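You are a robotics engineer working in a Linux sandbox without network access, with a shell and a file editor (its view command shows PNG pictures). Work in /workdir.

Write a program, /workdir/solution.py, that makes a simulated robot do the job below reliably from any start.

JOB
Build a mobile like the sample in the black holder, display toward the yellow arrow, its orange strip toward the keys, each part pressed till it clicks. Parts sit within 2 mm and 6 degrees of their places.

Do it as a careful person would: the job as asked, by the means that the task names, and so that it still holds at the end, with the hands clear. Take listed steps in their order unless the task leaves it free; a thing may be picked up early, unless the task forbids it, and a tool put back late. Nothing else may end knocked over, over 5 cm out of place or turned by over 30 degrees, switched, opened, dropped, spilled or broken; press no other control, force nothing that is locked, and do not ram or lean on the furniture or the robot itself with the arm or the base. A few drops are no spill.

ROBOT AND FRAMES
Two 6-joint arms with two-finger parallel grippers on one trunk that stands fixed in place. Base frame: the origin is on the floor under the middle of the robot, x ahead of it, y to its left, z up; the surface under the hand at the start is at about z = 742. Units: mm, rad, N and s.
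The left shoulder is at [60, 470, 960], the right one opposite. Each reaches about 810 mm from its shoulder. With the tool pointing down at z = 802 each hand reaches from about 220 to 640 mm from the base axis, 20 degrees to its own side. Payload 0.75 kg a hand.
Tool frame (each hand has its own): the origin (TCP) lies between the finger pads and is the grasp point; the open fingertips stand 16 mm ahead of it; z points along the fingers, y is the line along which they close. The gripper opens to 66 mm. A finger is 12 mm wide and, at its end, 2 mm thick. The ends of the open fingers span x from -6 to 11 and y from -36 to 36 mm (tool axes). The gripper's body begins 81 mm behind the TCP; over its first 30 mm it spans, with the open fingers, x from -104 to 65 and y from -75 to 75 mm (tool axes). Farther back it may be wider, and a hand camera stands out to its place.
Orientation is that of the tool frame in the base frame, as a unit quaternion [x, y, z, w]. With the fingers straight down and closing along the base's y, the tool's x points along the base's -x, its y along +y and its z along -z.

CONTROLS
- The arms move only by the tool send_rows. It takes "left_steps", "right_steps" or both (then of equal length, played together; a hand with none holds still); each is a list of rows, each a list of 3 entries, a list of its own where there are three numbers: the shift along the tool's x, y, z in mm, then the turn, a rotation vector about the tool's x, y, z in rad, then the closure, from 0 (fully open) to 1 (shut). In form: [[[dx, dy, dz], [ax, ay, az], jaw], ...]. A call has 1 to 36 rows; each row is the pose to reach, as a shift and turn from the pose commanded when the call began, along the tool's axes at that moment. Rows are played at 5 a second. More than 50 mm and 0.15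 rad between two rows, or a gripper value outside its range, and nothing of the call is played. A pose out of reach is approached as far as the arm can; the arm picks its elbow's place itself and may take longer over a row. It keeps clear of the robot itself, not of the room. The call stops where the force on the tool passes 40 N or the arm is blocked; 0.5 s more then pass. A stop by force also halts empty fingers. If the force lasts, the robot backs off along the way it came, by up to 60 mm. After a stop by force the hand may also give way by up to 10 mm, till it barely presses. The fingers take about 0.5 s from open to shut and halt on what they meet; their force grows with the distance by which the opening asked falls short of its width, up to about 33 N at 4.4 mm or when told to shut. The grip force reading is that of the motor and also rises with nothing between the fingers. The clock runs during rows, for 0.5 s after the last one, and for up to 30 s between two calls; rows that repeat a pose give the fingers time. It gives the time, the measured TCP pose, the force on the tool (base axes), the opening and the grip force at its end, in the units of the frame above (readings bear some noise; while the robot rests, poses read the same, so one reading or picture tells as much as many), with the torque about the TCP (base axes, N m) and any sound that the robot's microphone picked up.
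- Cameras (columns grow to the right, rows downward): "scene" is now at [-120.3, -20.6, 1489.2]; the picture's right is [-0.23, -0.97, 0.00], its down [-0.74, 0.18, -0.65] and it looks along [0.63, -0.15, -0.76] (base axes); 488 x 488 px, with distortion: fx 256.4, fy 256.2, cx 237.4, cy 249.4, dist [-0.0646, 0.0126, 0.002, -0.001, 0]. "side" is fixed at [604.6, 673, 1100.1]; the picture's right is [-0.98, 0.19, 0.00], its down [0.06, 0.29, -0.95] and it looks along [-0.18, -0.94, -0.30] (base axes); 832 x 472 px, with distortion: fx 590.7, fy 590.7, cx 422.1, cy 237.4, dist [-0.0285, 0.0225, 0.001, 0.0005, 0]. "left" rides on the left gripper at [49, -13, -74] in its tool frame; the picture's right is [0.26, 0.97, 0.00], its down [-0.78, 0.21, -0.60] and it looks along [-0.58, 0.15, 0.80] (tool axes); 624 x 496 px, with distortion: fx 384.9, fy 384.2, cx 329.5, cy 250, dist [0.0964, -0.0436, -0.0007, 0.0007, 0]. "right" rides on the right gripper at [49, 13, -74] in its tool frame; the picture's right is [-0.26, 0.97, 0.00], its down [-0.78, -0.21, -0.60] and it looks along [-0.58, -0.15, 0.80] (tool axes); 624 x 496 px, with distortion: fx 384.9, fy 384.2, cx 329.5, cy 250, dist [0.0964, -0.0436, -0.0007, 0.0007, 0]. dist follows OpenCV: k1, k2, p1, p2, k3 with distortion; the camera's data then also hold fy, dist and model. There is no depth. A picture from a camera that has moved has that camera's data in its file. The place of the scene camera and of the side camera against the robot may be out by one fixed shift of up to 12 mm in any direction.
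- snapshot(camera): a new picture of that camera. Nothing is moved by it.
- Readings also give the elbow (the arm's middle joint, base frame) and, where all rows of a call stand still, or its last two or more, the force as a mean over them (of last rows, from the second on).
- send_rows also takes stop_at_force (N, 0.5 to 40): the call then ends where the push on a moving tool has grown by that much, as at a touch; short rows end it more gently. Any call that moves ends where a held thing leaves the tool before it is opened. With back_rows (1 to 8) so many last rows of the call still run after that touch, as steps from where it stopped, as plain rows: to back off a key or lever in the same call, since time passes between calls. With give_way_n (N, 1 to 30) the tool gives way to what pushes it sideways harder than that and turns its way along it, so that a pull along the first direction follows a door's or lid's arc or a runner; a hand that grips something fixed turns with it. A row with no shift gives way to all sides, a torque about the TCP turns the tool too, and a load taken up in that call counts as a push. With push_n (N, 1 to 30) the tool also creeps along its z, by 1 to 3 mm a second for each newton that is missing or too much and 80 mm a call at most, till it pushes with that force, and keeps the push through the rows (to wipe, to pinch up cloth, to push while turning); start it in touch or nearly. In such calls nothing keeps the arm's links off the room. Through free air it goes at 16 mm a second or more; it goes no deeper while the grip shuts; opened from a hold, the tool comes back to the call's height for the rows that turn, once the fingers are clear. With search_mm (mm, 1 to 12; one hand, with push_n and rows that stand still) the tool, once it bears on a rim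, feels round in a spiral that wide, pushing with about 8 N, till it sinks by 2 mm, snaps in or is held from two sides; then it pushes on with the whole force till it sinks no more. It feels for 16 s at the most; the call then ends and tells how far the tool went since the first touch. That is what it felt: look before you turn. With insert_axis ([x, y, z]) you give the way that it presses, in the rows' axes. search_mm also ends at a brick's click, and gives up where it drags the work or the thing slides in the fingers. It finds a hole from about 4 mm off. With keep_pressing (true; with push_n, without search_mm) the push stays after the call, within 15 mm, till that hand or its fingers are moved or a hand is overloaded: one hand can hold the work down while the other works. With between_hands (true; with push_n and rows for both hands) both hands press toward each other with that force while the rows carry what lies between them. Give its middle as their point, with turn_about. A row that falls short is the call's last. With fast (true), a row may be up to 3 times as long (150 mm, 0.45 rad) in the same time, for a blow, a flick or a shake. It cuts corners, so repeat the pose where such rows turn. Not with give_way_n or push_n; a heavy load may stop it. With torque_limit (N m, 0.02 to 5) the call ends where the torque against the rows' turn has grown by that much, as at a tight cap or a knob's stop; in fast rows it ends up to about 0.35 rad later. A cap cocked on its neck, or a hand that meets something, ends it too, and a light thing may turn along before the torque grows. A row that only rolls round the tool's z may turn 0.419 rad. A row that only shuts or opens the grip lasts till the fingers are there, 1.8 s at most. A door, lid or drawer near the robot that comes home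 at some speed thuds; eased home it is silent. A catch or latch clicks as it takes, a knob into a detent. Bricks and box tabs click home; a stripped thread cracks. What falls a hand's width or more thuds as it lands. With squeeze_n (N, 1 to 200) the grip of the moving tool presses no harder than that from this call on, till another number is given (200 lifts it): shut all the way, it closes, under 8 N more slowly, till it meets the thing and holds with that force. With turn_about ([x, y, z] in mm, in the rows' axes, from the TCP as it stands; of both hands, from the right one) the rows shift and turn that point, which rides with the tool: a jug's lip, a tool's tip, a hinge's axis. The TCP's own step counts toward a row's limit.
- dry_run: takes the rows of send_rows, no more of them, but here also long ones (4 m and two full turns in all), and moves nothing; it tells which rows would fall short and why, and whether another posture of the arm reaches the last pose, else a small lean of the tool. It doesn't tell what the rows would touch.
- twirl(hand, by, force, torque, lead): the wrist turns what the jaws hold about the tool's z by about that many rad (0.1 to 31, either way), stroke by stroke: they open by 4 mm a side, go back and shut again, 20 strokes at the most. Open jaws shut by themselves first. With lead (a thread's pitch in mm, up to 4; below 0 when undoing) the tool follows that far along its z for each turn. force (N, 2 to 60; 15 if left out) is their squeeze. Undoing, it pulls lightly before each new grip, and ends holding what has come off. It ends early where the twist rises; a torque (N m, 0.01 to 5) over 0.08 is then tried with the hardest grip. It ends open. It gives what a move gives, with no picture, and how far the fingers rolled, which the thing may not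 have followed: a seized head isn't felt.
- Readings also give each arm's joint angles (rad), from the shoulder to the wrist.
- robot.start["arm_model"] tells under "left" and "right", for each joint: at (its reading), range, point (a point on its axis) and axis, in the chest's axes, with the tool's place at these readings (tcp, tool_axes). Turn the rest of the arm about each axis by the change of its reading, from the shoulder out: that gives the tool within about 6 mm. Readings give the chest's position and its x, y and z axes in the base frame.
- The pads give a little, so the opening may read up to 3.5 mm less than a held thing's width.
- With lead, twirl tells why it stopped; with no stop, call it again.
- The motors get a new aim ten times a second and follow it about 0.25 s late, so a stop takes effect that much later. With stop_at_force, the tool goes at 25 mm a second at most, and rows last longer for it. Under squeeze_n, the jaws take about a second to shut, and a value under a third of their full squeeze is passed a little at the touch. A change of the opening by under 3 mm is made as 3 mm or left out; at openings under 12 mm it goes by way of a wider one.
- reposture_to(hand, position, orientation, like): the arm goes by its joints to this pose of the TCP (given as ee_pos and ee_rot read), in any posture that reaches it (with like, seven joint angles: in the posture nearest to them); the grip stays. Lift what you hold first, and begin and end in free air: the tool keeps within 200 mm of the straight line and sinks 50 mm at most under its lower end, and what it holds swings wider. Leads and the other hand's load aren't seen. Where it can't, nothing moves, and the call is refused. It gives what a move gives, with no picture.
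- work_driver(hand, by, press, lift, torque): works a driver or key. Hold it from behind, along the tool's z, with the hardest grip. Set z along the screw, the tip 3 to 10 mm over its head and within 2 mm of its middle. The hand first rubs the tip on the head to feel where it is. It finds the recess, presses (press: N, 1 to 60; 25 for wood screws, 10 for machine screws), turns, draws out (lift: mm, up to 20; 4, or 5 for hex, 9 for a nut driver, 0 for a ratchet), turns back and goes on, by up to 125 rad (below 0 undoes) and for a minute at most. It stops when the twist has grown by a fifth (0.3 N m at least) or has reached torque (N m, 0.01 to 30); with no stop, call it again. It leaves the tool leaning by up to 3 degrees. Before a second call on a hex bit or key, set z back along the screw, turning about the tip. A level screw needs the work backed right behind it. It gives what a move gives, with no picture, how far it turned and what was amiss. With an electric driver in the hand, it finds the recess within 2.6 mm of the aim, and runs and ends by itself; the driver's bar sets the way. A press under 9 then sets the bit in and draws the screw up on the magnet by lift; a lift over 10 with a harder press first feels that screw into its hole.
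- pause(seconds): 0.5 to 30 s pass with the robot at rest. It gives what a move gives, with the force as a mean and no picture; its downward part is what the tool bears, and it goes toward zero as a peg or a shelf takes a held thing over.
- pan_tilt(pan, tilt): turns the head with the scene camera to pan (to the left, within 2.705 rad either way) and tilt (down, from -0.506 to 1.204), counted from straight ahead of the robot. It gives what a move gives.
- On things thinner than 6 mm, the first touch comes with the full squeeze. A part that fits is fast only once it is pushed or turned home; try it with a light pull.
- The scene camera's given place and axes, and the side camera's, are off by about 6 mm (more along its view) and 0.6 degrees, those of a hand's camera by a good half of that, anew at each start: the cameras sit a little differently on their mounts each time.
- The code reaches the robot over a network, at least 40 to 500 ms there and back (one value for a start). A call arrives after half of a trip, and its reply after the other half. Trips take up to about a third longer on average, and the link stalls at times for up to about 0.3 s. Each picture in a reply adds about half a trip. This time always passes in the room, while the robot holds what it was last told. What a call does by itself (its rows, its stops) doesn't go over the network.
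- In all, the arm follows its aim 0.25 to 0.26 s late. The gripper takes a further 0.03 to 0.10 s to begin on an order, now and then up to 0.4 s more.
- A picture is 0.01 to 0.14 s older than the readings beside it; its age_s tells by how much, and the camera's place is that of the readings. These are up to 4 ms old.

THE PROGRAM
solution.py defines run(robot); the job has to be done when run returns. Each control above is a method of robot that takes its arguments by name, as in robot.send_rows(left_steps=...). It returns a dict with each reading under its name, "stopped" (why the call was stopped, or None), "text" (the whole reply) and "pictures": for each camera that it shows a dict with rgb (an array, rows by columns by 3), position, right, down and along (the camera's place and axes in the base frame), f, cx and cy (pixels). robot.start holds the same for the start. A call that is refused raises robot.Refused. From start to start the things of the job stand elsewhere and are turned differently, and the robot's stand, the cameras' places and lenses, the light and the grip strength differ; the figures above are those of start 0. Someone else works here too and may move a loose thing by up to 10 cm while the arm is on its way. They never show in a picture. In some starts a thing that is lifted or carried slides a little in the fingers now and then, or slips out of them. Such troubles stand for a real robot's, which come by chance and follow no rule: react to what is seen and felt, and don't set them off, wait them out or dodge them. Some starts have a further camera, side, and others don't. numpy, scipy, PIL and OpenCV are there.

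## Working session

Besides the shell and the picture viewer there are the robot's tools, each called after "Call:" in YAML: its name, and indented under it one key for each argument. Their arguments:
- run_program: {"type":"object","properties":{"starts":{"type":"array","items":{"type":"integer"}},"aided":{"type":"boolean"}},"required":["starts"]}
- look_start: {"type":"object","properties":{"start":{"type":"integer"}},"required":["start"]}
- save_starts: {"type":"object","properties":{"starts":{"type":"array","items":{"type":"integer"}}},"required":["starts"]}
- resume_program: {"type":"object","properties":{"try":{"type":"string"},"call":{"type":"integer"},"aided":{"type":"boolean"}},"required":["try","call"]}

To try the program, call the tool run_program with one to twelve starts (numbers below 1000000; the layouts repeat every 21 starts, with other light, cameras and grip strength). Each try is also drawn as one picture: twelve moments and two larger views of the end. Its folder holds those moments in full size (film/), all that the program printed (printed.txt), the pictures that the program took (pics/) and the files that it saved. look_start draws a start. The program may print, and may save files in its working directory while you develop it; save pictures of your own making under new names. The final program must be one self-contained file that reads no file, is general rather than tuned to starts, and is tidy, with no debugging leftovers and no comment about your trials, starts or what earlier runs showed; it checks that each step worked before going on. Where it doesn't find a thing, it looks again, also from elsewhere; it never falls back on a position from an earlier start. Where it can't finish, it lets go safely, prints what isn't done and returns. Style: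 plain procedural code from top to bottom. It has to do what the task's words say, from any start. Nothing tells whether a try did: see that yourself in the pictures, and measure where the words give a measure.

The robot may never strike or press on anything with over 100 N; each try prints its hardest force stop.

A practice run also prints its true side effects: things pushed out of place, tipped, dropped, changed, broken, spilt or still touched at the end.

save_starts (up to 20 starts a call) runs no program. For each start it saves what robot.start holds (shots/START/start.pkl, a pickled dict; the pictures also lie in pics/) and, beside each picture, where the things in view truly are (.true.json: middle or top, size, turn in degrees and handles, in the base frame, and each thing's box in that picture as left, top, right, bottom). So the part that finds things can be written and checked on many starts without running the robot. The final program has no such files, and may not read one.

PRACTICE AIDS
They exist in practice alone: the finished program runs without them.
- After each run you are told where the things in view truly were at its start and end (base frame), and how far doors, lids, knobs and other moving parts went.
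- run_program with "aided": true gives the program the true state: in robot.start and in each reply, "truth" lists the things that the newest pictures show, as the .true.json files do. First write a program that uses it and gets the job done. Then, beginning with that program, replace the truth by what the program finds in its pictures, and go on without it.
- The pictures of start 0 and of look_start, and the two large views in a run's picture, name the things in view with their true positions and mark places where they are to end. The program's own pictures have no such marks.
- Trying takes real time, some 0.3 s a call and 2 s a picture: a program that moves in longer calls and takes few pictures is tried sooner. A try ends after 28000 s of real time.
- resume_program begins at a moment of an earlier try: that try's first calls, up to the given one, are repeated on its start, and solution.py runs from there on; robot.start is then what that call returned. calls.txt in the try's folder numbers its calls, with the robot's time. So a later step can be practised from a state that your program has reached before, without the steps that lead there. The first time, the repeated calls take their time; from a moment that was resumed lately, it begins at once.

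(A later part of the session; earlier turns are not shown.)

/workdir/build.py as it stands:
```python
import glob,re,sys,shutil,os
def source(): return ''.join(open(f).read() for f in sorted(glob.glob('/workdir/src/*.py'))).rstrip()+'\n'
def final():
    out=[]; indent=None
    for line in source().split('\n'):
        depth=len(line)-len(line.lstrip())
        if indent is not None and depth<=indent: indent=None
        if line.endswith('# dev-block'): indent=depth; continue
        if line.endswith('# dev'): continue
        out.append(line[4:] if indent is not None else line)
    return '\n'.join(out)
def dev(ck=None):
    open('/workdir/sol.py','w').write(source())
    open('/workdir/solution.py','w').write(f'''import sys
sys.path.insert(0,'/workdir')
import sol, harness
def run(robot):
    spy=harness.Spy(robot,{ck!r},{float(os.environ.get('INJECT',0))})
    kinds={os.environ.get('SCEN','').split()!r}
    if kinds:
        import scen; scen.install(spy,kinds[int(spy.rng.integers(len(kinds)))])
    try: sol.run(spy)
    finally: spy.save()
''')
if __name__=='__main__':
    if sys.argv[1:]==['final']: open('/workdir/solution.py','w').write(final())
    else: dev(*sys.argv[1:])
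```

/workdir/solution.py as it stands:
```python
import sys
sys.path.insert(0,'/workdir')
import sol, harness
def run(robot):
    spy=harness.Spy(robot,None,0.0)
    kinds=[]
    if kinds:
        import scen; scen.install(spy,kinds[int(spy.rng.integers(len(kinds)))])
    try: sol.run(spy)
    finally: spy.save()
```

```bash
cd /workdir && python build.py final && python lint.py; awk 'length>120' solution.py | head; wc -l solution.py; grep -n "# dev\|pickle\|open(\|imwrite\|truth" solution.py | head
```

```text
unused top: ['_', 'run']
1743 solution.py
```

```bash
cd /workdir && sed -n 1,520p solution.py
```

```text
"""Build a mobile in its holder: body, display, keycaps and cover, each pressed till it clicks.

Poses are 4x4 matrices in mm. The arms' readings are off by fixed joint offsets, so every picture
of a part also goes into a running calibration of the arm that took it.
"""
import base64
import zlib
from types import SimpleNamespace as Record

import cv2
import numpy as np
from numpy.lib.stride_tricks import sliding_window_view
from scipy import fft
from scipy.spatial.transform import Rotation

# ---------------------------------------------------------------- geometry

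X, Y, Z = np.eye(3)


def frame(shift=(0, 0, 0), turn=(0, 0, 0)):
    """Pose (or stack of poses) from a shift and a rotation vector."""
    shift, turn = np.broadcast_arrays(np.array(shift, float), np.array(turn, float))
    pose = np.zeros(shift.shape[:-1] + (4, 4))
    pose[..., :3, :3] = Rotation.from_rotvec(turn.copy()).as_matrix()
    pose[..., :3, 3] = shift
    pose[..., 3, 3] = 1
    return pose


def step_of(pose):
    """The six numbers that frame() turns into this pose."""
    return np.concatenate([pose[..., :3, 3], Rotation.from_matrix(pose[..., :3, :3]).as_rotvec()], -1)


def step_between(start, end):
    return step_of(np.linalg.inv(start) @ end)


def raised(pose, height):
    return frame(Z * height) @ pose


def moved(pose, points):
    return np.asarray(points, float) @ pose[:3, :3].T + pose[:3, 3]


def lattice(low, high, counts):
    """Points that fill a box evenly."""
    return np.stack(np.meshgrid(*map(np.linspace, low, high, counts)), -1).reshape(-1, 3)


def yaw_of(pose):
    return np.arctan2(pose[1, 0], pose[0, 0])


def distance(one, other):
    return np.linalg.norm(one[:3, 3] - other[:3, 3])


# ---------------------------------------------------------------- the robot

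SHOULDER = {"left": (60, 470, 960), "right": (60, -470, 960)}
UPPER_ARM, FOREARM, HAND = 305.85, 300.0, 199.75
JOINTS = ((Z, 0), (Y, 0), (Y, UPPER_ARM), (X, FOREARM), (Y, 0), (X, 0))
FLANGE = frame((HAND, 0, 0), Y * np.pi / 2)
OPEN, EMPTY = 66.0, 2.5
LIGHT_SQUEEZE, FULL_SQUEEZE = 6.0, 200.0
TIP = np.array([3.3, 0, 16])
FINGER_HULLS = (
    [(-2.5, 0, 16), (9, 0, 16), (9, 1, 16), (-2.5, 1, 16), (-15, 0, -55), (-15, 25, -55), (23, 4, -40), (22, 23, -38)],
    [(29, 5, -47), (29, 27, -47), (33, 5, -56), (33, 27, -56), (25, 30, -68), (25, 5, -68), (-15, 2, -55),
     (-15, 30, -55)],
)


def forward(hand, joints):
    """Tool pose (or stack of poses) at these joint angles."""
    pose = frame(SHOULDER[hand])
    for index, (axis, length) in enumerate(JOINTS):
        pose = pose @ frame(X * length, joints[..., index, None] * axis)
    return pose @ FLANGE


def inverse(hand, pose):
    """Joint angles for a tool pose, elbow up; out of reach the elbow comes out straight."""
    wrist = pose[:3, 3] - HAND * pose[:3, 2] - SHOULDER[hand]
    bend = np.arccos(np.clip((wrist @ wrist - UPPER_ARM ** 2 - FOREARM ** 2) / (2 * UPPER_ARM * FOREARM), -1, 1))
    waist = np.arctan2(wrist[1], wrist[0])
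    lift = (-np.arctan2(wrist[2], np.hypot(wrist[0], wrist[1]))
            - np.arctan2(FOREARM * np.sin(bend), UPPER_ARM + FOREARM * np.cos(bend)))
    rest = (frame(turn=Z * waist) @ frame(turn=Y * (lift + bend))).T @ pose @ np.linalg.inv(FLANGE)
    return np.array([waist, lift, bend, np.arctan2(rest[1, 0], -rest[2, 0]),
                     np.arccos(np.clip(rest[0, 0], -1, 1)), np.arctan2(rest[0, 1], rest[0, 2])])


def read_pose(reading, hand):
    return frame(reading[hand + "_ee_pos"], Rotation.from_quat(reading[hand + "_ee_rot"]).as_rotvec())


def camera_pose(picture):
    axes = np.array([picture["right"], picture["down"], picture["along"]], float).T
    return frame(picture["position"], Rotation.from_matrix(axes).as_rotvec())


def new_arm(start, hand):
    """State of one arm. Its errors: six joint offsets, then the camera's shift and turn on its mount."""
    pose = read_pose(start, hand)
    return Record(hand=hand, errors=np.zeros(12), mount=np.linalg.inv(pose) @ camera_pose(start["pictures"][hand]),
                  command=pose, calls=0, joints=inverse(hand, pose), posture=list(start[hand + "_joint angles"]),
                  width=start[hand + "_width"], jaw=0.0, squeeze=FULL_SQUEEZE, load=None)


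def true_mount(arm):
    return arm.mount @ frame(arm.errors[6:9], arm.errors[9:])


def true_tool(arm, joints):
    return forward(arm.hand, joints + arm.errors[:6])


def true_camera(view):
    return true_tool(view.arm, view.joints) @ true_mount(view.arm)


# ---------------------------------------------------------------- the things

MAT_Z = 742.0
MAT, PLATE, BOARD, METAL, BLACK = (50, 125, 135), (55, 60, 68), (60, 115, 75), (200, 205, 210), (30, 32, 36)
ORANGE, YELLOW, RED, SCREEN, GREY = (225, 115, 40), (235, 210, 35), (190, 90, 100), (140, 165, 150), (125, 125, 125)
BOARD_Z = 7.4
CAP_SIZE = np.array([15.0, 11.4, 6.6])
KEYPAD = ("call", None, "end", "1", "2", "3", "4", "5", "6", "7", "8", "9", "*", "0", "#")
KEY_PLACES = {key: (16.6 * (index % 3 - 1), -13.0 * (index // 3), 8.0) for index, key in enumerate(KEYPAD) if key}

# The keys' legends in the keypad's order: ink in four shades, 42 by 31 dots at three to the mm, bottom row first.
LEGEND_INK = """
eNrtXIF26yoMQ8r///NrwBhDSRFb1273Neds7W01CGALyyY3pZ0LPA6e1+23veMRfhMVefv68UVvs17ExZU+17uv2+rwXAhbjNvL+Ule8Pzqi1TW/fYx
j/Mj3N6aKQDdwuNE3b5j/snvUnmH87uw7ix/QiZr4UD97Pwk3CWbVWWDPP85Rx5HsNTzFpDWbZ63NSDZIc/vkH3ghsjfzds8x5EdyN7jEmlDLn7F8gq7
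99vEj4vkc1bX6WO5r/GOQl7MToHiLGwXIn9qrJiwuj7T/kOLmdcOhdpgjnY6PTuii3uc81H2abSPI93YotG9nsaBiNCemMxiMhJGmlfIvCc70l8zkpW/
K2JA0pFuhsbHpe0ZktUKT1qqczDtPd6nt10RvEAezp9womQjRfOsgkRDZtpvDflaHPAGGNaouWaKjlVXuWx52aU/jrHtR4sL6W6Rvs2KryN8rddxaHgG
ksXGj2LtxDpmf9RcH8EcTB/k/wcJiygFpDG3hDQWpnKLg4c/NmNt7JCRxlKvDxUtUHzAYCtWnG1dr2dFvStecfrddchI7iEpUTb7yV3Zme6MXaslTHLN
Fm5phLLo7qwpckxK9uMP8gKGSvaCK58orRQ0OHM1OhIFeQpwPtpcLE5GhvW9j9A8BNu8zrvGV+cV8ua24i40IqBgS1B6hy/lchNm3c6XY4cWJvR6c23Q
GKKyN8aKd6Ej9FgRv0ZAq534zoYkLubKQCiSYmDFlX02Ulw4J4L8WnkcurQhjUJgL0iz6XNlWOkwIydbuPsmaaK+MU+/H/uAiqeWHdpSiGNC2z4w3sJR
7rNbOnbTXmi2pRImnlxZx/Oppc1Oddp9EnHizMLu7Yx7/KkZsWIhSWZFuKEuLbnKHZkV+W+wYgKepaB/Raw49fzvmecLkJC2LbNTMVD1+AEa0pNdhSML
jfDwEpz3XoK+2zsLsAqyZRjbiKypAZnYObEzWA7tak2lMqlBe6R9lRVORdb+RyTS0Ls32pCWS29IMsjMXruWADTVFB5iFhCSyg0ZXMU4qNlShmpWV5df
FbmSJUNGWv+/UTn3/QLhd/5BKbz8UVbcixXXG5IaKyY5VsRXYkVBc2FXyFUkCuNZzXW2TRsSJVSsJDJL53ubRjEuZR+Iv4y0pXBkPiFxFyfnNtlizCDI
bTqDMKYpfGJqx2w1nxItXiHZTCvBixndgKEEN/J2mbilxX8CScljZZvfQPah2utp8T44xEWs2MZkWVr2UXbHijE3hfTqQHFTQi9ZMY5dyddxnWOB9btO
G7olg2t9VHXmgj+78zRTJO4aqsi2kpZXBAaka+1cEM86+7C8IuY8X03PjkCkgGyzZKq8HpPI6A7pM28Hf0ryM9fQUzln4eFvJ+SM4WCpR7CNqMp8KGQj
WN2ewt7OZYJrBmuzsDT5KhIgRZRS3UhW0AlvziuWfE5IKpacN7qb+jOxot7FZh3jbcgfKX7Ou5/N3BSJ6cT13fvZIMB3xnmjhfkyO2aqQ2yefVmmkKEf
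rhwrgv6HxYQrN48lFHYZyNqQH7G9yNc+jck2orYWMD+TSRf9c0jciAHgs6qWw/WGvKLIYMvzin9WQR9bCnqtJpTKXVOElHPpSi1SR2LMgJZUGdllIzmL
Ki2xaNL04HXvhNdcsq0P3wdqpCcAEarAMWKpMx+RREw0jmI3IGGl6GnOH1m6s4a3rrctjg9JjmC/XUmKcTUp7UVSZURi0NCSWm1Zb8llzOVE6kaJ8YnV
Fry12uJPogQZE/75N/OK+oaprJAsoCEbiPn5+pwivDixjgPdY5+bvQqC0kJAE6WmPdGprlZzsBQkag7Orakd5Bzr2pVFMQtEXJU70pN7fuaknfjJnBmM
LijoQ6npx/k+5F2GW0h9N5Rr0BIng1IOUFLQus3/FQH9nlPcn8P2n+vrm51gPeXhEwgJ42K36llmUUxToojmVNIxlUonco5v1awVrcn1Xp8PBxy4SJvc
j150cOr5htfyI+4OK9ZAEdg7r8hfdjJnM8lIqvapZpYp64oQNq4FOlShpoUPw2E3HYlnBURfQvKtvT8NGUJRqKt5rE1JSTF2on8dDA5pjO/afPfM6a8L
G+0haA4PuPC+KL+poK+elXnpE3+inG6pMSG26P5iFa6M/9/ARffj87erG5WQ48PH15tBOAxJKXu0OE5e83GlTrCqim4MaXPuuUwjTJ59vkZSQMLPZ9gr
lKju8YTaw6NCmxs3GmYST577bQ8Rug8P9S9a7V78+g82piuN
"""
LEGENDS = dict(zip(KEY_PLACES, np.frombuffer(zlib.decompress(base64.b64decode(LEGEND_INK)), np.uint8)
                   .reshape(-1, 31, 42).astype(np.float32)))


def rounded(x, y, width, length, radius=0.0):
    """Corners of a rounded rectangle, anticlockwise."""
    return [(x + side * (width / 2 - radius) + radius * np.cos(angle),
             y + end * (length / 2 - radius) + radius * np.sin(angle))
            for quarter, (side, end) in enumerate(((1, 1), (-1, 1), (-1, -1), (1, -1)))
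            for angle in np.linspace(quarter, quarter + 1, 9) * np.pi / 2]


def outline(corners, z, inside, outside, spacing=2.0, wall=0.0):
    """Samples along a closed outline, a row each: point, tangent, colour step inward, wall.

    wall is the height of a side below the outline that has the inside's colour.
    """
    corners = np.array(list(corners) + [corners[0]], float)
    way = np.r_[0, np.cumsum(np.linalg.norm(np.diff(corners, axis=0), axis=1))]
    count = int(way[-1] / spacing)
    stops = (np.arange(count) + 0.5) * way[-1] / count
    here, ahead = (np.c_[np.interp(stops + lead, way, corners[:, 0]), np.interp(stops + lead, way, corners[:, 1]),
                         np.full(count, z)] for lead in (0, 0.01))
    colour = np.subtract(inside, outside)
    return np.c_[here, (ahead - here) * 100, np.tile(np.r_[colour / np.linalg.norm(colour), wall], (count, 1))]


EDGES = {
    "holder": np.vstack([outline(rounded(0, 0, 91, 171, 6), 8, PLATE, MAT, 3.5, wall=8),
                         outline([(-11, 72.8), (11, 72.8), (0, 84)], 8.3, YELLOW, PLATE, 1)]),
    "body": np.vstack([outline(rounded(0, 16.5, 24, 4.4, 0.8), BOARD_Z + 0.3, ORANGE, BOARD),
                       outline(rounded(0, 61, 16, 5.3, 1), BOARD_Z, YELLOW, BOARD, 1.5),
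                       outline(rounded(0, 0, 6.6, 4.7, 1.5), 14, BLACK, METAL)]
                      + [outline(rounded(x, y, 6.3, 6.3, 3.15), BOARD_Z, METAL, BOARD)
                         for x, y, _ in KEY_PLACES.values()]),
    "display": np.vstack([outline(rounded(0, 2.25, 41.5, 31.5, 1.2), 4, SCREEN, BLACK, 1.5),
                          outline(rounded(0, -17.2, 24.7, 4.5, 0.8), 4, ORANGE, GREY, 1)]),
    "cover": np.vstack([outline(rounded(0, 0, 58, 132, 6), 5, RED, GREY, 3),
                        outline(rounded(0, -26.1, 51.3, 66.7), 5, GREY, RED, 3),
                        outline(rounded(0, 35.95, 40.8, 31), 5, GREY, RED)]),
}
SIZES = {"holder": (91, 171, 8), "body": (58, 132, BOARD_Z), "display": (46, 40, 4), "cover": (58, 132, 5),
         "cap": CAP_SIZE}
LEAST_SHARE = {"holder": 0.85, "body": 0.85, "display": 0.85, "cover": 0.72}
REST_HEIGHT = 11.0
SEATS = {"body": (0, 0, 14), "display": (0, 34, BOARD_Z), **KEY_PLACES, "cover": (0, 0, BOARD_Z)}
PROUD = {"body": 0.0, "display": 1.0, "cap": 1.2, "cover": 1.0}
SEATED_SCREEN = EDGES["display"] + np.r_[SEATS["display"], np.zeros(7)]

# The bench, in the frame of the holder that is screwed to it.
MAT_FRONT, MAT_SIDE, MAT_THICKNESS = -194.0, 400.0, 2.0
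SIDE_WALL, BACK_WALL = 595.0, 345.0


def finger_edges(arm):
    """The open fingers' outline in the tool's frame, as the hand's camera sees it."""
    rows = []
    for side in (-1, 1):
        beside_camera = side * arm.mount[1, 3] > 0
        corners = np.array([(16.0, 9, -13.7), (8.6, 0, 16.3), (-2.3, 0, 16.8), (-4.9, 0, -13.2)] if beside_camera
                           else [(15.9, 9, -14.3), (8.7, 0, 15.7), (-1.6, 0, 15.6), (-7.8, 0, -14.4)])
        corners = ((corners + Y * arm.width / 2) * (1, side, 1))[::side]
        for start, end in zip(corners, corners[1:]):
            rest = np.r_[(end - start) / np.linalg.norm(end - start), -0.3, -0.68, -0.68, 0]
            rows += [np.r_[start + share * (end - start), rest] for share in np.linspace(0.1, 0.9, 16)]
    return np.array(rows)


# ---------------------------------------------------------------- pictures

PATCH_SCALE = 2.0


def new_view(arm, picture):
    """A hand camera's picture with the arm's joint angles and a mask of what the fingers leave free."""
    view = Record(arm=arm, rgb=cv2.GaussianBlur(picture["rgb"].astype(np.float32), (0, 0), 0.6),
                  joints=inverse(arm.hand, camera_pose(picture) @ np.linalg.inv(arm.mount)),
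                  focus=np.array([picture["f"], picture.get("fy", picture["f"])]),
                  centre=np.array([picture["cx"], picture["cy"]]), lens=picture.get("dist", np.zeros(5)))
    view.free = np.zeros(view.rgb.shape[:2], np.uint8)
    view.free[5:-5, 5:-5] = 1
    for side in (-1, 1):
        for hull in FINGER_HULLS:
            mask_out(view, (np.array(hull) + Y * arm.width / 2) * (1, side, 1))
    view.free = cv2.erode(view.free, np.ones((5, 5), np.uint8))
    return view


def mask_out(view, corners):
    """Take what lies between these corners, given in the tool's frame, out of the picture's free part."""
    pixels = project(view, moved(np.linalg.inv(true_mount(view.arm)), corners))
    cv2.fillConvexPoly(view.free, cv2.convexHull(pixels.astype(np.int32)), 0)


def without_glare(view):
    """The view as it serves for the display, in which lamps mirror and wash out the edges."""
    glare = cv2.dilate((view.rgb.min(2) > 200).astype(np.uint8), np.ones((5, 5)))
    return Record(**{**vars(view), "free": view.free * (1 - glare)})


def project(view, points):
    """Pixels of points given in the camera's frame."""
    flat = points[..., :2] / np.maximum(points[..., 2:], 1)
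    x, y = flat[..., 0], flat[..., 1]
    k1, k2, p1, p2, k3 = view.lens
    r2 = np.minimum(x * x + y * y, 1.5)
    radial = 1 + r2 * (k1 + r2 * (k2 + r2 * k3))
    bent = np.stack([x * (radial + 2 * p1 * y + 2 * p2 * x) + p2 * r2,
                     y * (radial + 2 * p2 * x + 2 * p1 * y) + p1 * r2], -1)
    return bent * view.focus + view.centre


def sample(image, pixels):
    return cv2.remap(image, pixels.astype(np.float32), None, cv2.INTER_LINEAR)


def in_sight(view, points):
    """Which points, given in the camera's frame, fall on a free part of the picture."""
    ahead = points[:, 2] > 0.6 * np.linalg.norm(points, axis=1)
    return ahead & (sample(view.free, project(view, points)[None])[0] > 0)


def along_rays(view, points, level):
    """Where the camera's rays through these points are at this height."""
    eye = true_camera(view)[:3, 3]
    return eye + (points - eye) * (level - eye[2]) / (points[..., 2:] - eye[2])


def plane_grid(size, scale):
    x, y = np.meshgrid(*[(np.arange(count) - (count - 1) / 2) / scale for count in size])
    return np.dstack([x, y, 0 * x])


def flat_picture(view, plane, size, scale):
    """The plane as seen from above, x along the columns and y along the rows, and its mask."""
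    pixels = project(view, moved(np.linalg.inv(true_camera(view)) @ plane, plane_grid(size, scale)))
    return sample(view.rgb, pixels), sample(view.free, pixels) > 0


def pixel_slopes(view, pose, points, normals):
    """Pixels of the points, and how they move along the normals with the six steps of the pose."""
    pixels = project(view, moved(pose, points))
    nudges = np.array([1e-2] * 3 + [1e-4] * 3)
    slopes = [((project(view, moved(pose @ frame(nudge[:3], nudge[3:]), points)) - pixels) * normals).sum(1)
              for nudge in np.diag(nudges)]
    return pixels, np.array(slopes).T / nudges


def find_steps(view, pixels, along, colours, span):
    """Where the colour step lies across each edge sample, within span pixels, and whether it is clear."""
    inward = along[:, ::-1] * (1, -1)
    offsets = np.arange(-span - 1, span + 2)
    lines = pixels[:, None] + offsets[:, None] * inward[:, None]
    profile = sum(sample(view.rgb, lines + aside * along[:, None]) for aside in (-1, 0, 1)) / 3
    rise = np.gradient((profile * colours[:, None]).sum(2), axis=1)
    crests = rise * (rise >= np.roll(rise, 1, 1)) * (rise >= np.roll(rise, -1, 1))
    best = 1 + np.argmax((crests * np.exp(-0.5 * (offsets / span) ** 2))[:, 1:-1], axis=1)
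    before, peak, after = (rise[np.arange(len(best)), best + side] for side in (-1, 0, 1))
    clear = crests[np.arange(len(best)), best] > 4
    shift = offsets[best] + 0.5 * (after - before) / np.maximum(2 * peak - before - after, 1e-3)
    return pixels + (shift * clear)[:, None] * inward, inward, clear


def fit_edges(view, edges, guess, play, reaches=(4, 2, 1, 1), masked=True):
    """Fit a model to the picture's edges, starting from a pose in the camera's frame.

    play is how far each of the pose's six steps may differ from the guess. Bright areas look a little
    too wide, which is fitted along. The result holds the pose, the share of the visible edges that
    agree, the share of all that do, and the evidence as linear equations.
    """
    pose, bloom = guess, 0.0
    for reach in reaches:
        used = in_sight(view, moved(pose, edges[:, :3])) if masked else np.ones(len(edges), bool)
        if used.sum() < 20:
            return None
        points, tangents, colours, walls = np.split(edges[used], (3, 6, 9), axis=1)
        facing = ((np.linalg.inv(pose)[:3, 3] - points) * np.cross(tangents, Z)).sum(1) > 0
        points = points - walls * facing[:, None] * Z
        pixels = project(view, moved(pose, points))
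        along = project(view, moved(pose, points + 0.1 * tangents)) - pixels
        span = max(3, int(reach * view.focus[0] / np.linalg.norm(pose[:3, 3])))
        target, inward, clear = find_steps(view, pixels, along / np.linalg.norm(along, axis=1)[:, None], colours, span)
        brighter = np.sign(colours.sum(1))
        for tolerance in np.geomspace(span / 2, span / 5, 4):
            pixels, slopes = pixel_slopes(view, pose, points, inward)
            miss = ((target - pixels) * inward).sum(1) - bloom * brighter
            weight = clear / np.hypot(1, (miss / tolerance) ** 2)
            evidence = np.vstack([np.c_[brighter, slopes, miss] * weight[:, None], np.r_[2, np.zeros(6), -2 * bloom]])
            expected = np.c_[np.zeros(6), np.eye(6), step_between(pose, guess)] / np.array(play)[:, None]
            system = np.vstack([evidence, expected])
            step = np.linalg.lstsq(system[:, :7], system[:, 7], rcond=None)[0]
            fitted, pose, bloom = pose, pose @ frame(step[1:4], step[4:]), bloom + step[0]
    agree = clear & (abs(miss) < 1.0)
    return Record(pose=fitted, evidence=np.linalg.qr(evidence, mode="r")[1:7, 1:], share=agree.mean(),
                  seen=agree.sum() / len(edges))


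def search_edges(view, edges, centre, size, scale=0.4):
    """Likeliest pose of a model that lies level somewhere in a square about the centre."""
    count = cv2.getOptimalDFTSize(int(size * scale))
    rgb, free = flat_picture(view, frame(centre + Z * np.median(edges[:, 2])), (3 * count, 3 * count), 3 * scale)
    free = cv2.erode(cv2.resize(free.astype(np.float32), (count, count), interpolation=cv2.INTER_AREA), None) > 0.9
    rgb = cv2.resize(rgb, (count, count), interpolation=cv2.INTER_AREA)
    rgb = cv2.GaussianBlur(rgb, (0, 0), 0.6).transpose(2, 0, 1)
    slope = np.gradient(rgb, axis=2) + 1j * np.gradient(rgb, axis=1)
    spectrum = fft.fft2((slope * free / (np.linalg.norm(slope, axis=0) + 8)).astype(np.complex64))
    best_score, best_pose = -1, None
    for yaw in np.radians(np.arange(0, 360, 6)):
        places = (edges[:, 0] + 1j * edges[:, 1]) * np.exp(1j * yaw) * scale
        inward = (edges[:, 3] + 1j * edges[:, 4]) * np.exp(1j * yaw) * 1j
        pattern = np.zeros((3, count, count), np.complex64)
        np.add.at(pattern, (slice(None), np.round(places.imag).astype(int), np.round(places.real).astype(int)),
                  inward * edges[:, 6:9].T)
        scores = fft.ifft2((spectrum * fft.fft2(pattern).conj()).sum(0)).real
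        row, column = np.unravel_index(scores.argmax(), scores.shape)
        if scores[row, column] > best_score:
            best_score = scores[row, column]
            best_pose = frame(centre + np.r_[(np.array([column, row]) - (count - 1) / 2) / scale, 0], Z * yaw)
    return best_pose


def disc(width):
    return cv2.getStructuringElement(cv2.MORPH_ELLIPSE, (width, width))


def patches(marked, plane):
    """Pose, x along the longer side, and sides of each patch in a mask of the plane; specks and gaps don't count."""
    marked = cv2.morphologyEx(marked.astype(np.uint8), cv2.MORPH_CLOSE, disc(7))
    count, labels, boxes, _ = cv2.connectedComponentsWithStats(cv2.morphologyEx(marked, cv2.MORPH_OPEN, disc(9)))
    found = []
    for label in range(1, count):
        corner, (left, top, width, height) = boxes[label, :2], boxes[label, :4]
        middle, sides, angle = cv2.minAreaRect(np.argwhere(labels[top:top + height, left:left + width].T == label))
        shift = (corner + middle - (np.array(marked.shape[::-1]) - 1) / 2) / PATCH_SCALE
        turn = np.radians(angle + 90 * (sides[1] > sides[0]))
        found.append((plane @ frame(np.r_[shift, 0], Z * turn), np.sort(sides) / PATCH_SCALE))
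    return found


def cap_spots(view, mat_z, known, count=1100):
    """Poses on the mat where something the size of a keycap stands out from it and from the known things' corners."""
    camera = true_camera(view)
    plane = frame(np.r_[camera[:2, 3] + 130 * camera[:2, 2], mat_z + 6])
    rgb, free = flat_picture(view, plane, (count, count), PATCH_SCALE)
    ground = cv2.resize(cv2.medianBlur(rgb[::2, ::2].astype(np.uint8), 45), (count, count))
    change = np.log((rgb + 8) / (ground + 9.0))
    free = free.astype(np.uint8)
    for corners in known:
        shadow = moved(np.linalg.inv(plane), along_rays(view, corners, mat_z + 6))[:, :2] * PATCH_SCALE + count / 2
        cv2.fillConvexPoly(free, cv2.convexHull(shadow.astype(np.int32)), 0)
    marked = cv2.erode(free, disc(5)) & ((change[..., 0] > 0.3) | (change[..., 1] - change[..., 2] > 0.18))
    spots = [(pose @ frame(-6 * Z), sides) for pose, sides in patches(marked, plane)]
    return [pose for pose, sides in spots for offset in [camera[:3, 3] - pose[:3, 3]]
            if 40 < sides.prod() < 420 and sides[1] < 25 and np.hypot(*offset[:2]) < offset[2]
            and in_sight(view, moved(np.linalg.inv(camera) @ pose, lattice((-9, -8, 6), (9, 8, 6), (3, 3, 1)))).all()]


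def changes(before, after, plane, size):
    """Poses of the patches in which two pictures from the same place show a rectangle of the plane differently."""
    counts = np.multiply(size, PATCH_SCALE).astype(int)
    (old, old_free), (new, new_free) = (flat_picture(view, plane, counts, PATCH_SCALE) for view in (before, after))
    old, new = np.log(old + 20), np.log(new + 20)
    new -= np.median(new - old, axis=(0, 1))
    change = np.maximum(new - cv2.dilate(old, disc(5)), cv2.erode(old, disc(5)) - new).max(2)
    change = np.maximum(change, np.maximum(old - cv2.dilate(new, disc(5)), cv2.erode(new, disc(5)) - old).max(2))
    found = patches((change > 0.12) & old_free & new_free, plane)
    return [pose for pose, _ in sorted(found, key=lambda patch: abs(patch[1] - CAP_SIZE[1::-1]).sum())]


def unit_pattern(images):
    """Small images as rows without smooth shading and of length one, so that their products are correlations."""
    y, x = np.indices(images.shape[-2:]).reshape(2, -1)
    shading = np.linalg.qr(np.c_[x ** 0, x, y, x * x, x * y, y * y])[0].astype(np.float32)
    rows = images.reshape(images.shape[:-2] + (-1,))
    rows = rows - rows @ shading @ shading.T
    return rows / np.sqrt(np.einsum("...i,...i", rows, rows) + 1e-3)[..., None]


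def vertex(scores, best):
    """How far the true peak of a row of scores lies from its best entry."""
    if not 0 < best < len(scores) - 1:
        return 0.0
    before, peak, after = scores[best - 1:best + 2]
    return 0.5 * (after - before) / max(2 * peak - before - after, 1e-6)


def match_legends(view, guess, keys, turns, reach, stride=1):
    """For each key, how well its legend fits a cap about this pose, and the pose that fits best."""
    margin = round(3 * reach)
    top = np.linalg.inv(true_camera(view)) @ guess @ frame(Z * CAP_SIZE[2])
    grid = plane_grid((42 + 2 * margin, 31 + 2 * margin), 3)
    points = np.concatenate([moved(top @ turned, grid) for turned in frame(turn=np.outer(turns, Z))])
    greys = sample(view.rgb, project(view, points)).mean(2).reshape(len(turns), *grid.shape[:2])
    windows = sliding_window_view(greys, (31, 42), (1, 2))[:, ::stride, ::stride, ::stride, ::stride]
    softness = np.hypot(0.4 * stride, 2.2 * np.linalg.norm(top[:3, 3]) / view.focus[0])
    legends = np.array([cv2.GaussianBlur(LEGENDS[key], (0, 0), softness)[::stride, ::stride]
                        * (1 if key in ("call", "end") else -1) for key in keys])
    found = []
    for key, scores in zip(keys, np.moveaxis(unit_pattern(windows) @ unit_pattern(legends).T, -1, 0)):
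        turn, row, column = np.unravel_index(scores.argmax(), scores.shape)
        shift = np.array([column + vertex(scores[turn, row], column), row + vertex(scores[turn, :, column], row)])
        angle = np.interp(turn + vertex(scores.max(axis=(1, 2)), turn), range(len(turns)), turns)
        pose = guess @ frame(turn=Z * turns[turn]) @ frame(np.r_[(shift * stride - margin) / 3, 0],
                                                            Z * (angle - turns[turn]))
        found.append(Record(key=key, score=float(scores.max()), pose=pose))
    return sorted(found, key=lambda match: -match.score)


def fit_cap(view, guess, key):
    return match_legends(view, guess, [key], np.linspace(-0.1, 0.1, 7), 1.3)[0]


def seek_cap(view, guess, key):
    """The best match for this key within some millimetres and degrees of the guess."""
    return fit_cap(view, match_legends(view, guess, [key], np.linspace(-0.3, 0.3, 7), 4, 2)[0].pose, key)


def read_cap(view, spot):
    """The best match for a cap that lies face up at this spot."""
    rough = match_legends(view, frame(spot), list(KEY_PLACES), np.radians(np.arange(0, 360, 8)), 4, 2)
    fine = [seek_cap(view, match.pose @ frame(turn=Z * turn), match.key) for match in rough[:4] for turn in (0, np.pi)]
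    return max(fine, key=lambda match: match.score)


def convinces(view, match, least):
    """Whether a match scores this much and clearly beats the other keys and every key turned round."""
    return match.score > least and all(
        rival.score < match.score - 0.025 for turn in (0, np.pi)
        for rival in match_legends(view, match.pose @ frame(turn=Z * turn), list(KEY_PLACES), (-0.05, 0, 0.05), 2.3)
        if turn or rival.key != match.key)


# ---------------------------------------------------------------- map and calibration

PIXEL_NOISE = {"holder": 1.8, "body": 0.4, "display": 0.7, "cover": 0.7, "cap": 0.4, "fingers": 0.8}
ERROR_SPREAD = np.array([0.06] * 6 + [5.0] * 3 + [0.008] * 3)


def new_place(job, pose, height, play=(100, 100, 0.15, 1)):
    """A spot where a thing lies level at this height above the mat, or with no height as high and tilted as the pose.

    Its x, y, z and yaw are refined by the calibration, which expects them to be right within the play.
    """
    guess = np.r_[pose[:2, 3], pose[2, 3] - job.mat_z if height is None else height, yaw_of(pose)]
    place = Record(index=len(job.places), numbers=guess + (0, 0, job.mat_z, 0), guess=guess, height=height,
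                   play=np.array(play, float), tilt=np.eye(4))
    if height is None:
        place.play[2], place.tilt = 10, np.linalg.inv(pose_of(place)) @ pose
    job.places.append(place)
    return place


def pose_of(place):
    return frame(place.numbers[:3], Z * place.numbers[3]) @ place.tilt


def seat_of(job, part):
    base = job.holder if part.kind == "body" else job.parts["body"]
    return pose_of(base.place) @ frame(SEATS[part.name])


def new_sighting(view, fit, kind, place):
```

```bash
cd /workdir && sed -n 520,940p solution.py
```

```text
def new_sighting(view, fit, kind, place):
    """Six weighted equations for the pose in which a picture shows a place (or, with none, the fingers)."""
    ray = np.linalg.inv(fit.pose)[:3, 3]
    noise = np.diag([0.08 + 0.0006 * np.linalg.norm(ray)] * 3 + [0.005, 0.005, 0.002])
    noise = np.c_[noise, np.r_[0.004 * ray, 0, 0, 0]]
    equations = fit.evidence / PIXEL_NOISE[kind]
    spread = equations[:, :6] @ noise
    equations = np.linalg.solve(np.linalg.cholesky(np.eye(6) + spread @ spread.T), equations)
    return Record(arm=view.arm, joints=view.joints, pose=fit.pose, equations=equations, place=place, misfit=0.0)


def misfits(arm, sightings, errors, numbers):
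    tools = forward(arm.hand, np.array([one.joints for one in sightings]) + errors[:6])
    things = frame(numbers[:, :3], numbers[:, 3:] * Z)
    things = np.array([things[one.place.index] @ one.place.tilt if one.place else tool
                       for one, tool in zip(sightings, tools)])
    cameras = tools @ arm.mount @ frame(errors[6:9], errors[9:])
    steps = step_between(cameras @ np.array([one.pose for one in sightings]), things)
    equations = np.array([one.equations for one in sightings])
    return (equations[..., :6] @ steps[..., None])[..., 0] - equations[..., 6]


def calibrate(job, rounds=3):
    """Adjust the arms' errors, the mat's height and all places to all sightings so far."""
    arms = list(job.arms.values())
    first_place = 12 * len(arms) + 1
    total = first_place + 4 * len(job.places)
    spread = np.concatenate([ERROR_SPREAD] * len(arms) + [[1.5]] + [place.play for place in job.places])
    for _ in range(rounds):
        numbers = np.array([place.numbers for place in job.places] + [np.zeros(4)])
        off = np.concatenate([arm.errors for arm in arms] + [[job.mat_z - MAT_Z]]
                             + [place.numbers - place.guess - (0, 0, job.mat_z, 0) for place in job.places])
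        expected = np.c_[np.eye(total), off]
        expected[first_place + 2::4, first_place - 1] = -1
        blocks = [expected / spread[:, None]]
        for order, arm in enumerate(arms):
            sightings = [one for one in job.sightings if one.arm is arm]
            if not sightings:
                continue
            now = misfits(arm, sightings, arm.errors, numbers)
            slopes = np.stack([misfits(arm, sightings, arm.errors + nudge[:12], numbers + nudge[12:]) - now
                               for nudge in np.eye(16) * 1e-5], -1) / 1e-5
            for one, miss, slope in zip(sightings, now, slopes):
                one.misfit = np.linalg.norm(miss)
                block = np.zeros((6, total + 1))
                block[:, 12 * order:12 * order + 12], block[:, -1] = slope[:, :12], miss
                if one.place:
                    block[:, first_place + 4 * one.place.index + np.arange(4)] = slope[:, 12:]
                blocks.append(block / np.hypot(1, one.misfit / 4))
        system = np.vstack(blocks)
        normal = system.T @ system
        step = -np.linalg.solve(normal[:-1, :-1], normal[:-1, -1])
        for order, arm in enumerate(arms):
            arm.errors = arm.errors + step[12 * order:12 * order + 12]
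        job.mat_z += step[first_place - 1]
        for place, change in zip(job.places, step[first_place:].reshape(-1, 4)):
            place.numbers = place.numbers + change


# ---------------------------------------------------------------- room to move

JOINT_RANGE = np.array([(-2.5, 2.5), (-1.75, -0.143), (0.25, 2.6), (-1.5, 1.5), (0.3, 2.1), (-2.92, 2.92)])
HOVER = 35.0
GRIPPER_POINTS = np.vstack([lattice((-18, -76, -105), (24, 76, -78), (2, 11, 2)),  # finger rail
                            lattice((-115, -24, -135), (-25, 24, -90), (6, 3, 2)),  # bracket
                            lattice((36, -28, -100), (65, 28, -66), (2, 4, 2)),  # camera
                            lattice((-40, -40, -215), (40, 40, -140), (3, 3, 3))])  # wrist
FINGER_SECTIONS = ((16, -2.5, 9.2, 2.5), (12, -3, 10, 4), (8, -4, 11, 6), (0, -5, 13, 9), (-20, -12, 20, 16),
                   (-50, -22, 33, 27), (-66, -18, 27, 30))
FINGER_POINTS = np.array([(x, y, z) for z, low, high, thick in FINGER_SECTIONS
                          for x in (low, (low + high) / 2, high) for y in (0, thick)])


def box(pose, low, high):
    return np.linalg.inv(pose @ frame(np.add(low, high) / 2)), np.subtract(high, low) / 2


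def part_boxes(part):
    """The room a part takes, with the body's fixed key and the holder's brackets."""
    pose, (width, length, height) = pose_of(part.place), SIZES[part.kind]
    boxes = [box(pose, (-width / 2, -length / 2, 0), (width / 2, length / 2, height))]
    if part.kind == "body":
        boxes += [box(pose, (-7.5, -5.7, 0), (7.5, 5.7, 14))]
    if part.kind == "holder":
        boxes += [box(pose, (x, y, 0), (x + 22, y + 25, 22)) for x in (-34.5, 12.5) for y in (-72, 47)]
    return boxes


def deck_box():
    return box(np.eye(4), (-400, -700, 775), (187, 700, 840))


def furniture(job, with_walls=True):
    """Boxes for the robot's deck and, once the holder is known, for the sample's stand, the cartons and the walls."""
    if not job.holder.place:
        return [deck_box()]
    holder = pose_of(job.holder.place)
    slope = holder @ frame((0, 150, 0), X * np.radians(52))
    walls = [box(holder, (SIDE_WALL, -900, 0), (900, 900, 900)), box(holder, (-900, BACK_WALL, 0), (900, 900, 900))]
    return [deck_box(), box(slope, (-48, 0, -90), (48, 178, 3)), box(slope, (-30, 28, 0), (30, 170, 18)),
            box(holder, (430, 115, -5), (SIDE_WALL, BACK_WALL, 170))] + walls * with_walls


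def obstacles(job, without=None):
    """Boxes for what lies on the mat."""
    boxes = [one for part in [job.holder, *job.parts.values()] if part.place and part is not without
             for one in part_boxes(part)]
    if job.rest and not (without and without.place is job.rest):
        boxes += [box(pose_of(job.rest), (-40, -15, -REST_HEIGHT), (40, 15, 0))]
    return boxes


def gaps(points, boxes):
    """Each point's distance from the nearest box; below 0 inside one."""
    poses, halves = np.array([one[0] for one in boxes]), np.array([one[1] for one in boxes])
    beyond = abs(points @ poses[:, :3, :3].transpose(0, 2, 1) + poses[:, None, :3, 3]) - halves[:, None]
    return (np.linalg.norm(beyond.clip(0), axis=2) + beyond.max(2).clip(None, 0)).min(0)


def gap(points, boxes):
    return gaps(np.atleast_2d(points), boxes).min()


def hand_points(tool, width):
    fingers = FINGER_POINTS + Y * width / 2
    return moved(tool, np.vstack([GRIPPER_POINTS, fingers, fingers * (1, -1, 1)]))


def part_points(part, pose, low=0.0, high=1.0):
    """Points all over a part, at two shares of its height."""
    return moved(pose, lattice((-0.5, -0.5, low), (0.5, 0.5, high), (5, 9, 2)) * SIZES[part.kind])


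def tool_pose(point, heading, lean, held=TIP):
    """Tool pose that puts its point held at the given point, camera side toward the heading.

    With lean above 0 the fingers point toward the heading, and the camera looks more from above.
    """
    return frame(point, Z * heading) @ frame(turn=Y * -lean) @ frame(turn=X * np.pi) @ frame(-np.asarray(held))


def joints_for(arm, tool):
    """The joint readings at which the tool truly has this pose."""
    return inverse(arm.hand, tool) - arm.errors[:6]


def within_range(joints):
    return ((joints > JOINT_RANGE[:, 0]) & (joints < JOINT_RANGE[:, 1])).all()


def tool_now(arm):
    return true_tool(arm, arm.joints)


def hovering(tool):
    """Where the tool waits above this pose. With its camera side low it draws back too, to keep the spot in view."""
    back = HOVER * max(0.0, -tool[2, 0])
    return raised(tool, HOVER - back) @ frame(-Z * back)


# ---------------------------------------------------------------- motion

FRICTION = np.array([3.5, 10, 10, 2.5, 1.5, 5.5]) / 1000
COMPLIANCE = np.array([4.0, 4.0, 3.8, 12, 9, 12]) * 1e-6
SLIDING_STRAIN = 0.0135
FINE_JOINTS = [1, 3, 4, 5]
AT_SHOULDER = np.eye(6)[1]


class Trouble(Exception):
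    """A step did not work out; the text says which."""


def sag(joints):
    """How far the joints come to rest below their command under the arm's weight."""
    upper, fore = np.cos(joints[1]), np.cos(joints[1] + joints[2])
    return np.array([0, 16 + 23 * upper - 11 * fore, 23 * fore - 12, 0, 0, 0]) / 1000


def strain(arm):
    """How far the command of shoulder and elbow lies below where they have got to, as an angle at the shoulder."""
    return (inverse(arm.hand, arm.command) + sag(arm.joints) - arm.joints)[1:3] @ (1, 0.4)


def listen(job, reply):
    """Count the catches that were heard to take and to let go."""
    sounds = reply["text"].partition("heard:")[2]
    job.clicks, job.pops = job.clicks + sounds.count("snap"), job.pops + sounds.count("pop")
    if "pop" in sounds:
        job.popped_at = min((tool_now(arm) @ frame(TIP) for arm in job.arms.values()), key=lambda tip: tip[2, 3])


def take_reading(job, reply):
    for arm in job.arms.values():
        arm.joints, arm.width = inverse(arm.hand, read_pose(reply, arm.hand)), reply[arm.hand + "_width"]
        arm.posture = list(reply[arm.hand + "_joint angles"])
    listen(job, reply)


def lose_load(job, arm):
    """Note where the held part was lost. Over its seat, it has most likely fallen into it."""
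    part, pose, arm.load = arm.load.part, tool_now(arm) @ arm.load.pose, None
    job.lost_at[part.name], seat = frame(np.r_[pose[:2, 3], job.mat_z], Z * yaw_of(pose)), seat_of(job, part)
    if np.hypot(*step_between(seat, pose)[:2]) < 5:
        part.place, part.presses = new_place(job, raised(seat, PROUD[part.kind]), None), 0
    raise Trouble(f"the {part.name} slipped out of the fingers")


def anchor(job, arm):
    """Give the arm an absolute command, so that later rows count from a known pose; over many calls it drifts."""
    arm.command, arm.calls = forward(arm.hand, arm.joints - sag(arm.joints)), 0
    turn = Rotation.from_matrix(arm.command[:3, :3]).as_quat()
    try:
        take_reading(job, job.robot.reposture_to(hand=arm.hand, position=arm.command[:3, 3].tolist(),
                                                 orientation=turn.tolist(), like=arm.posture))
    except job.robot.Refused:
        arm.command = forward(arm.hand, arm.joints)


def send_path(job, arm, waypoints, pace=40.0, rest=0):
    """Command the joints through these waypoints, at most pace mm a row, and hold the last for rest rows."""
    poses, joints = [], inverse(arm.hand, arm.command)
    for waypoint in waypoints:
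        for count in range(1, 200):
            leg = forward(arm.hand, np.linspace(joints, waypoint, count + 1))
            shifts, turns = np.linalg.norm(step_between(leg[:-1], leg[1:]).reshape(-1, 2, 3), axis=2).max(0)
            if shifts < pace and turns < 0.14:
                break
        poses.extend(leg[1:])
        joints = waypoint
    poses += poses[-1:] * rest
    for chunk in np.array_split(np.array(poses), (len(poses) + 19) // 20):
        rows = [[step[:3].tolist(), step[3:].tolist(), arm.jaw] for step in step_between(arm.command, chunk)]
        try:
            reply = job.robot.send_rows(**{arm.hand + "_steps": rows}, squeeze_n=arm.squeeze)
        except job.robot.Refused as refusal:
            raise Trouble(f"a move of the {arm.hand} arm was refused: {refusal}") from None
        take_reading(job, reply)
        arm.command, arm.calls = chunk[-1], arm.calls + 1
        if reply["stopped"] or "out of reach" in reply["text"]:
            anchor(job, arm)
        if arm.load and arm.width < EMPTY:
            lose_load(job, arm)
        if reply["stopped"]:
            raise Trouble(f"the {arm.hand} arm was stopped: {reply['stopped']}")


def drive(job, arm, waypoints, **options):
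    """Go through these joint readings, allowing for sag and friction; the slack is taken up first."""
    commands = []
    for before, joints in zip([arm.joints, *waypoints], waypoints):
        way = np.clip((joints - before) / 0.002, -1, 1)
        commands += [stop - sag(stop) + way * FRICTION for stop in ([joints] if commands else [before, joints])]
    send_path(job, arm, commands, **options)


def off_walls(job, arm, joints):
    """These joint readings with the wrist drawn in as far as the hand needs to pass the walls."""
    if not job.holder.place:
        return joints
    holder, tool = pose_of(job.holder.place), true_tool(arm, joints)
    farthest = moved(np.linalg.inv(holder), hand_points(tool, OPEN)).max(0)[:2]
    excess = (farthest + 25 - (SIDE_WALL, BACK_WALL)).clip(0)
    return np.r_[joints_for(arm, frame(-holder[:3, :2] @ excess) @ tool)[:3], joints[3:]]


def lift_needed(job, arm, joints):
    """How far the shoulder has to rise from these joint readings for the hand and its load to pass over everything."""
    tall, low = furniture(job, with_walls=False), obstacles(job) or [deck_box()]
    for lift in np.arange(0, 0.61, 0.015):
        tool = true_tool(arm, joints - lift * AT_SHOULDER)
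        points = hand_points(tool, OPEN)
        if arm.load:
            points = np.vstack([points, part_points(arm.load.part, tool @ arm.load.pose)])
        if min(points[:, 2].min() - job.mat_z, gap(points, tall)) > 30 and gap(points, low) > 22:
            break
    return lift


def travel(job, arm, goal, **options):
    """Go to these joint readings, clear of the walls and lifted at the shoulder wherever the hand would be too low."""
    span = abs(goal - arm.joints) / (0.06, 0.06, 0.1, 0.13, 0.13, 0.13)
    path = np.linspace(arm.joints, goal, int(span.max()) + 2)
    for joints in path[1:-1]:
        joints[:] = off_walls(job, arm, joints)
    lifts = np.array([0] + [lift_needed(job, arm, joints) for joints in path[1:-1]] + [0])
    stops = np.arange(len(path))
    path[:, 1] -= (lifts - 0.05 * abs(stops - stops[:, None])).max(1)
    drive(job, arm, [*path, goal], **options)


def move_to(job, arm, tool, rest=1):
    """Go a short way, slowly and straight, to this true tool pose."""
    drive(job, arm, [joints_for(arm, tool)], pace=12, rest=rest)


def withdraw(job, arm):
    """Rise from the work; empty fingers open once they are clear of it."""
    start = tool_now(arm)
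    if not arm.load:
        move_to(job, arm, raised(start, 14), rest=0)
        arm.jaw = 0.0
    move_to(job, arm, raised(start, HOVER), rest=2)


def set_opening(job, arm, width):
    """Move the fingers, with the strain off the shoulder so that the hand stays where it is."""
    arm.jaw = float(np.clip(1 - width / OPEN, 0, 1))
    send_path(job, arm, [inverse(arm.hand, arm.command) - AT_SHOULDER * (strain(arm) - 0.002)], rest=3)


def point_slopes(arm, point):
    """How a point of the tool (3 rows) and the tool's yaw (1 row) change with each joint."""
    tools = true_tool(arm, arm.joints + np.vstack([np.zeros(6), 1e-5 * np.eye(6)])) @ frame(point)
    turns = Rotation.from_matrix(tools[1:, :3, :3] @ tools[0, :3, :3].T).as_rotvec()
    return np.vstack([(tools[1:, :3, 3] - tools[0, :3, 3]).T, turns[:, 2]]) / 1e-5


def miss_of(arm, tool, point):
    """The shift and yaw that would bring a point of the tool to where this pose has it."""
    now = tool_now(arm)
    return np.r_[moved(tool, point) - moved(now, point), yaw_of(tool @ np.linalg.inv(now))]


def fine_step(arm, point, change):
    """Joint steps for a small shift and yaw. Waist and elbow stick too much for them and are left out."""
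    step = np.zeros(6)
    step[FINE_JOINTS] = np.linalg.solve(point_slopes(arm, point)[:, FINE_JOINTS], change)
    return step


def lower(job, arm, tool, point, tolerance):
    """Lower a point of the tool the last millimetres to where this pose has it, or till the hand bears on something.

    The shoulder never turns back, as it would jump. Gives what is still missing.
    """
    touch, low = max(strain(arm), SLIDING_STRAIN) + 0.011, False
    for _ in range(12):
        miss = miss_of(arm, tool, point)
        low = miss[2] > (-1.0 if low else -0.5)
        if strain(arm) > touch or (low and np.hypot(*miss[:2]) < tolerance and abs(miss[3]) < 0.015):
            break
        miss[2] = 0 if low else max(miss[2], -5)
        step = fine_step(arm, point, miss * (0.8, 0.8, 0.7, 1))
        step[1] = min(0, 0.002 - strain(arm)) if low else max(step[1], 0) + max(SLIDING_STRAIN - 0.002 - strain(arm), 0)
        send_path(job, arm, [inverse(arm.hand, arm.command) + step], rest=1)
    return miss_of(arm, tool, point)


def push(job, arm, point, forces):
    """Bear down with a point of the tool that is in touch, through these forces (N), a row each."""
    torques = -point_slopes(arm, point)[2]
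    slack = np.clip(torques / 100, -1, 1) * FRICTION * (1, 0.7, 0.3, 1, 1, 1)
    touching = arm.joints - sag(arm.joints) + slack
    send_path(job, arm, [touching + COMPLIANCE * torques * force for force in forces], rest=1)


def slide(job, arm, tool, point, tolerance):
    """Slide a point of the tool that bears on something to where this pose has it."""
    for _ in range(6):
        miss = miss_of(arm, tool, point) * (1, 1, 0, 1)
        if np.hypot(*miss[:2]) < tolerance and abs(miss[3]) < 0.012:
            break
        send_path(job, arm, [inverse(arm.hand, arm.command) + fine_step(arm, point, miss)], rest=1)


def park(job, arm):
    side = np.sign(SHOULDER[arm.hand][1])
    goal = joints_for(arm, tool_pose((330, 400 * side, 990), np.pi, 0))
    if abs(goal - arm.joints).max() > 0.1:
        travel(job, arm, goal)


def go_to(job, arm, joints):
    """Bring this arm to rest at these joint readings, with the other one out of its way."""
    for other in job.arms.values():
        if other is not arm:
            park(job, other)
    if not arm.load:
        arm.jaw, arm.squeeze = 0.0, FULL_SQUEEZE
        if arm.calls > 50:
            anchor(job, arm)
    travel(job, arm, joints, rest=2)


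# ---------------------------------------------------------------- finding the parts

LOOSE_PLAY = (10, 10, 20, 0.1, 0.1, 0.1)
CLOSE_PLAY = (2, 2, 1, 0.01, 0.01, 0.03)
CLEAR_RAY = np.array([0, -0.27, 0.963])


def new_part(name):
    """A part's state: where it lies (None if unknown or held), and the last picture that showed it there."""
    return Record(name=name, kind="cap" if name in KEY_PLACES else name, place=None, seen=None, seated=False,
                  presses=0, setbacks=0, effort=0)


def model_for(job, view, part):
    """A large part's edges and the view as it serves for them. What sits on the body hides most of its own."""
    if part.kind == "body" and job.parts["display"].seated:
        return np.vstack([EDGES["body"][EDGES["body"][:, 1] > 55], SEATED_SCREEN]), without_glare(view)
    return EDGES[part.kind], without_glare(view) if part.kind == "display" else view


def look(job, arm):
    reply = job.robot.snapshot(camera=arm.hand)
    listen(job, reply)
    return new_view(arm, reply["pictures"][arm.hand])


def sightings_of(job, arm):
    return [one for one in job.sightings if one.arm is arm and one.place]


def sight_fingers(job, view):
    """Tie the camera to the open fingertips."""
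    arm = view.arm
    fit = fit_edges(view, finger_edges(arm), np.linalg.inv(true_mount(arm)), (4, 4, 4, 0.01, 0.01, 0.01),
                    (7, 3, 1, 1), masked=False)
    if fit.share > 0.8:
```

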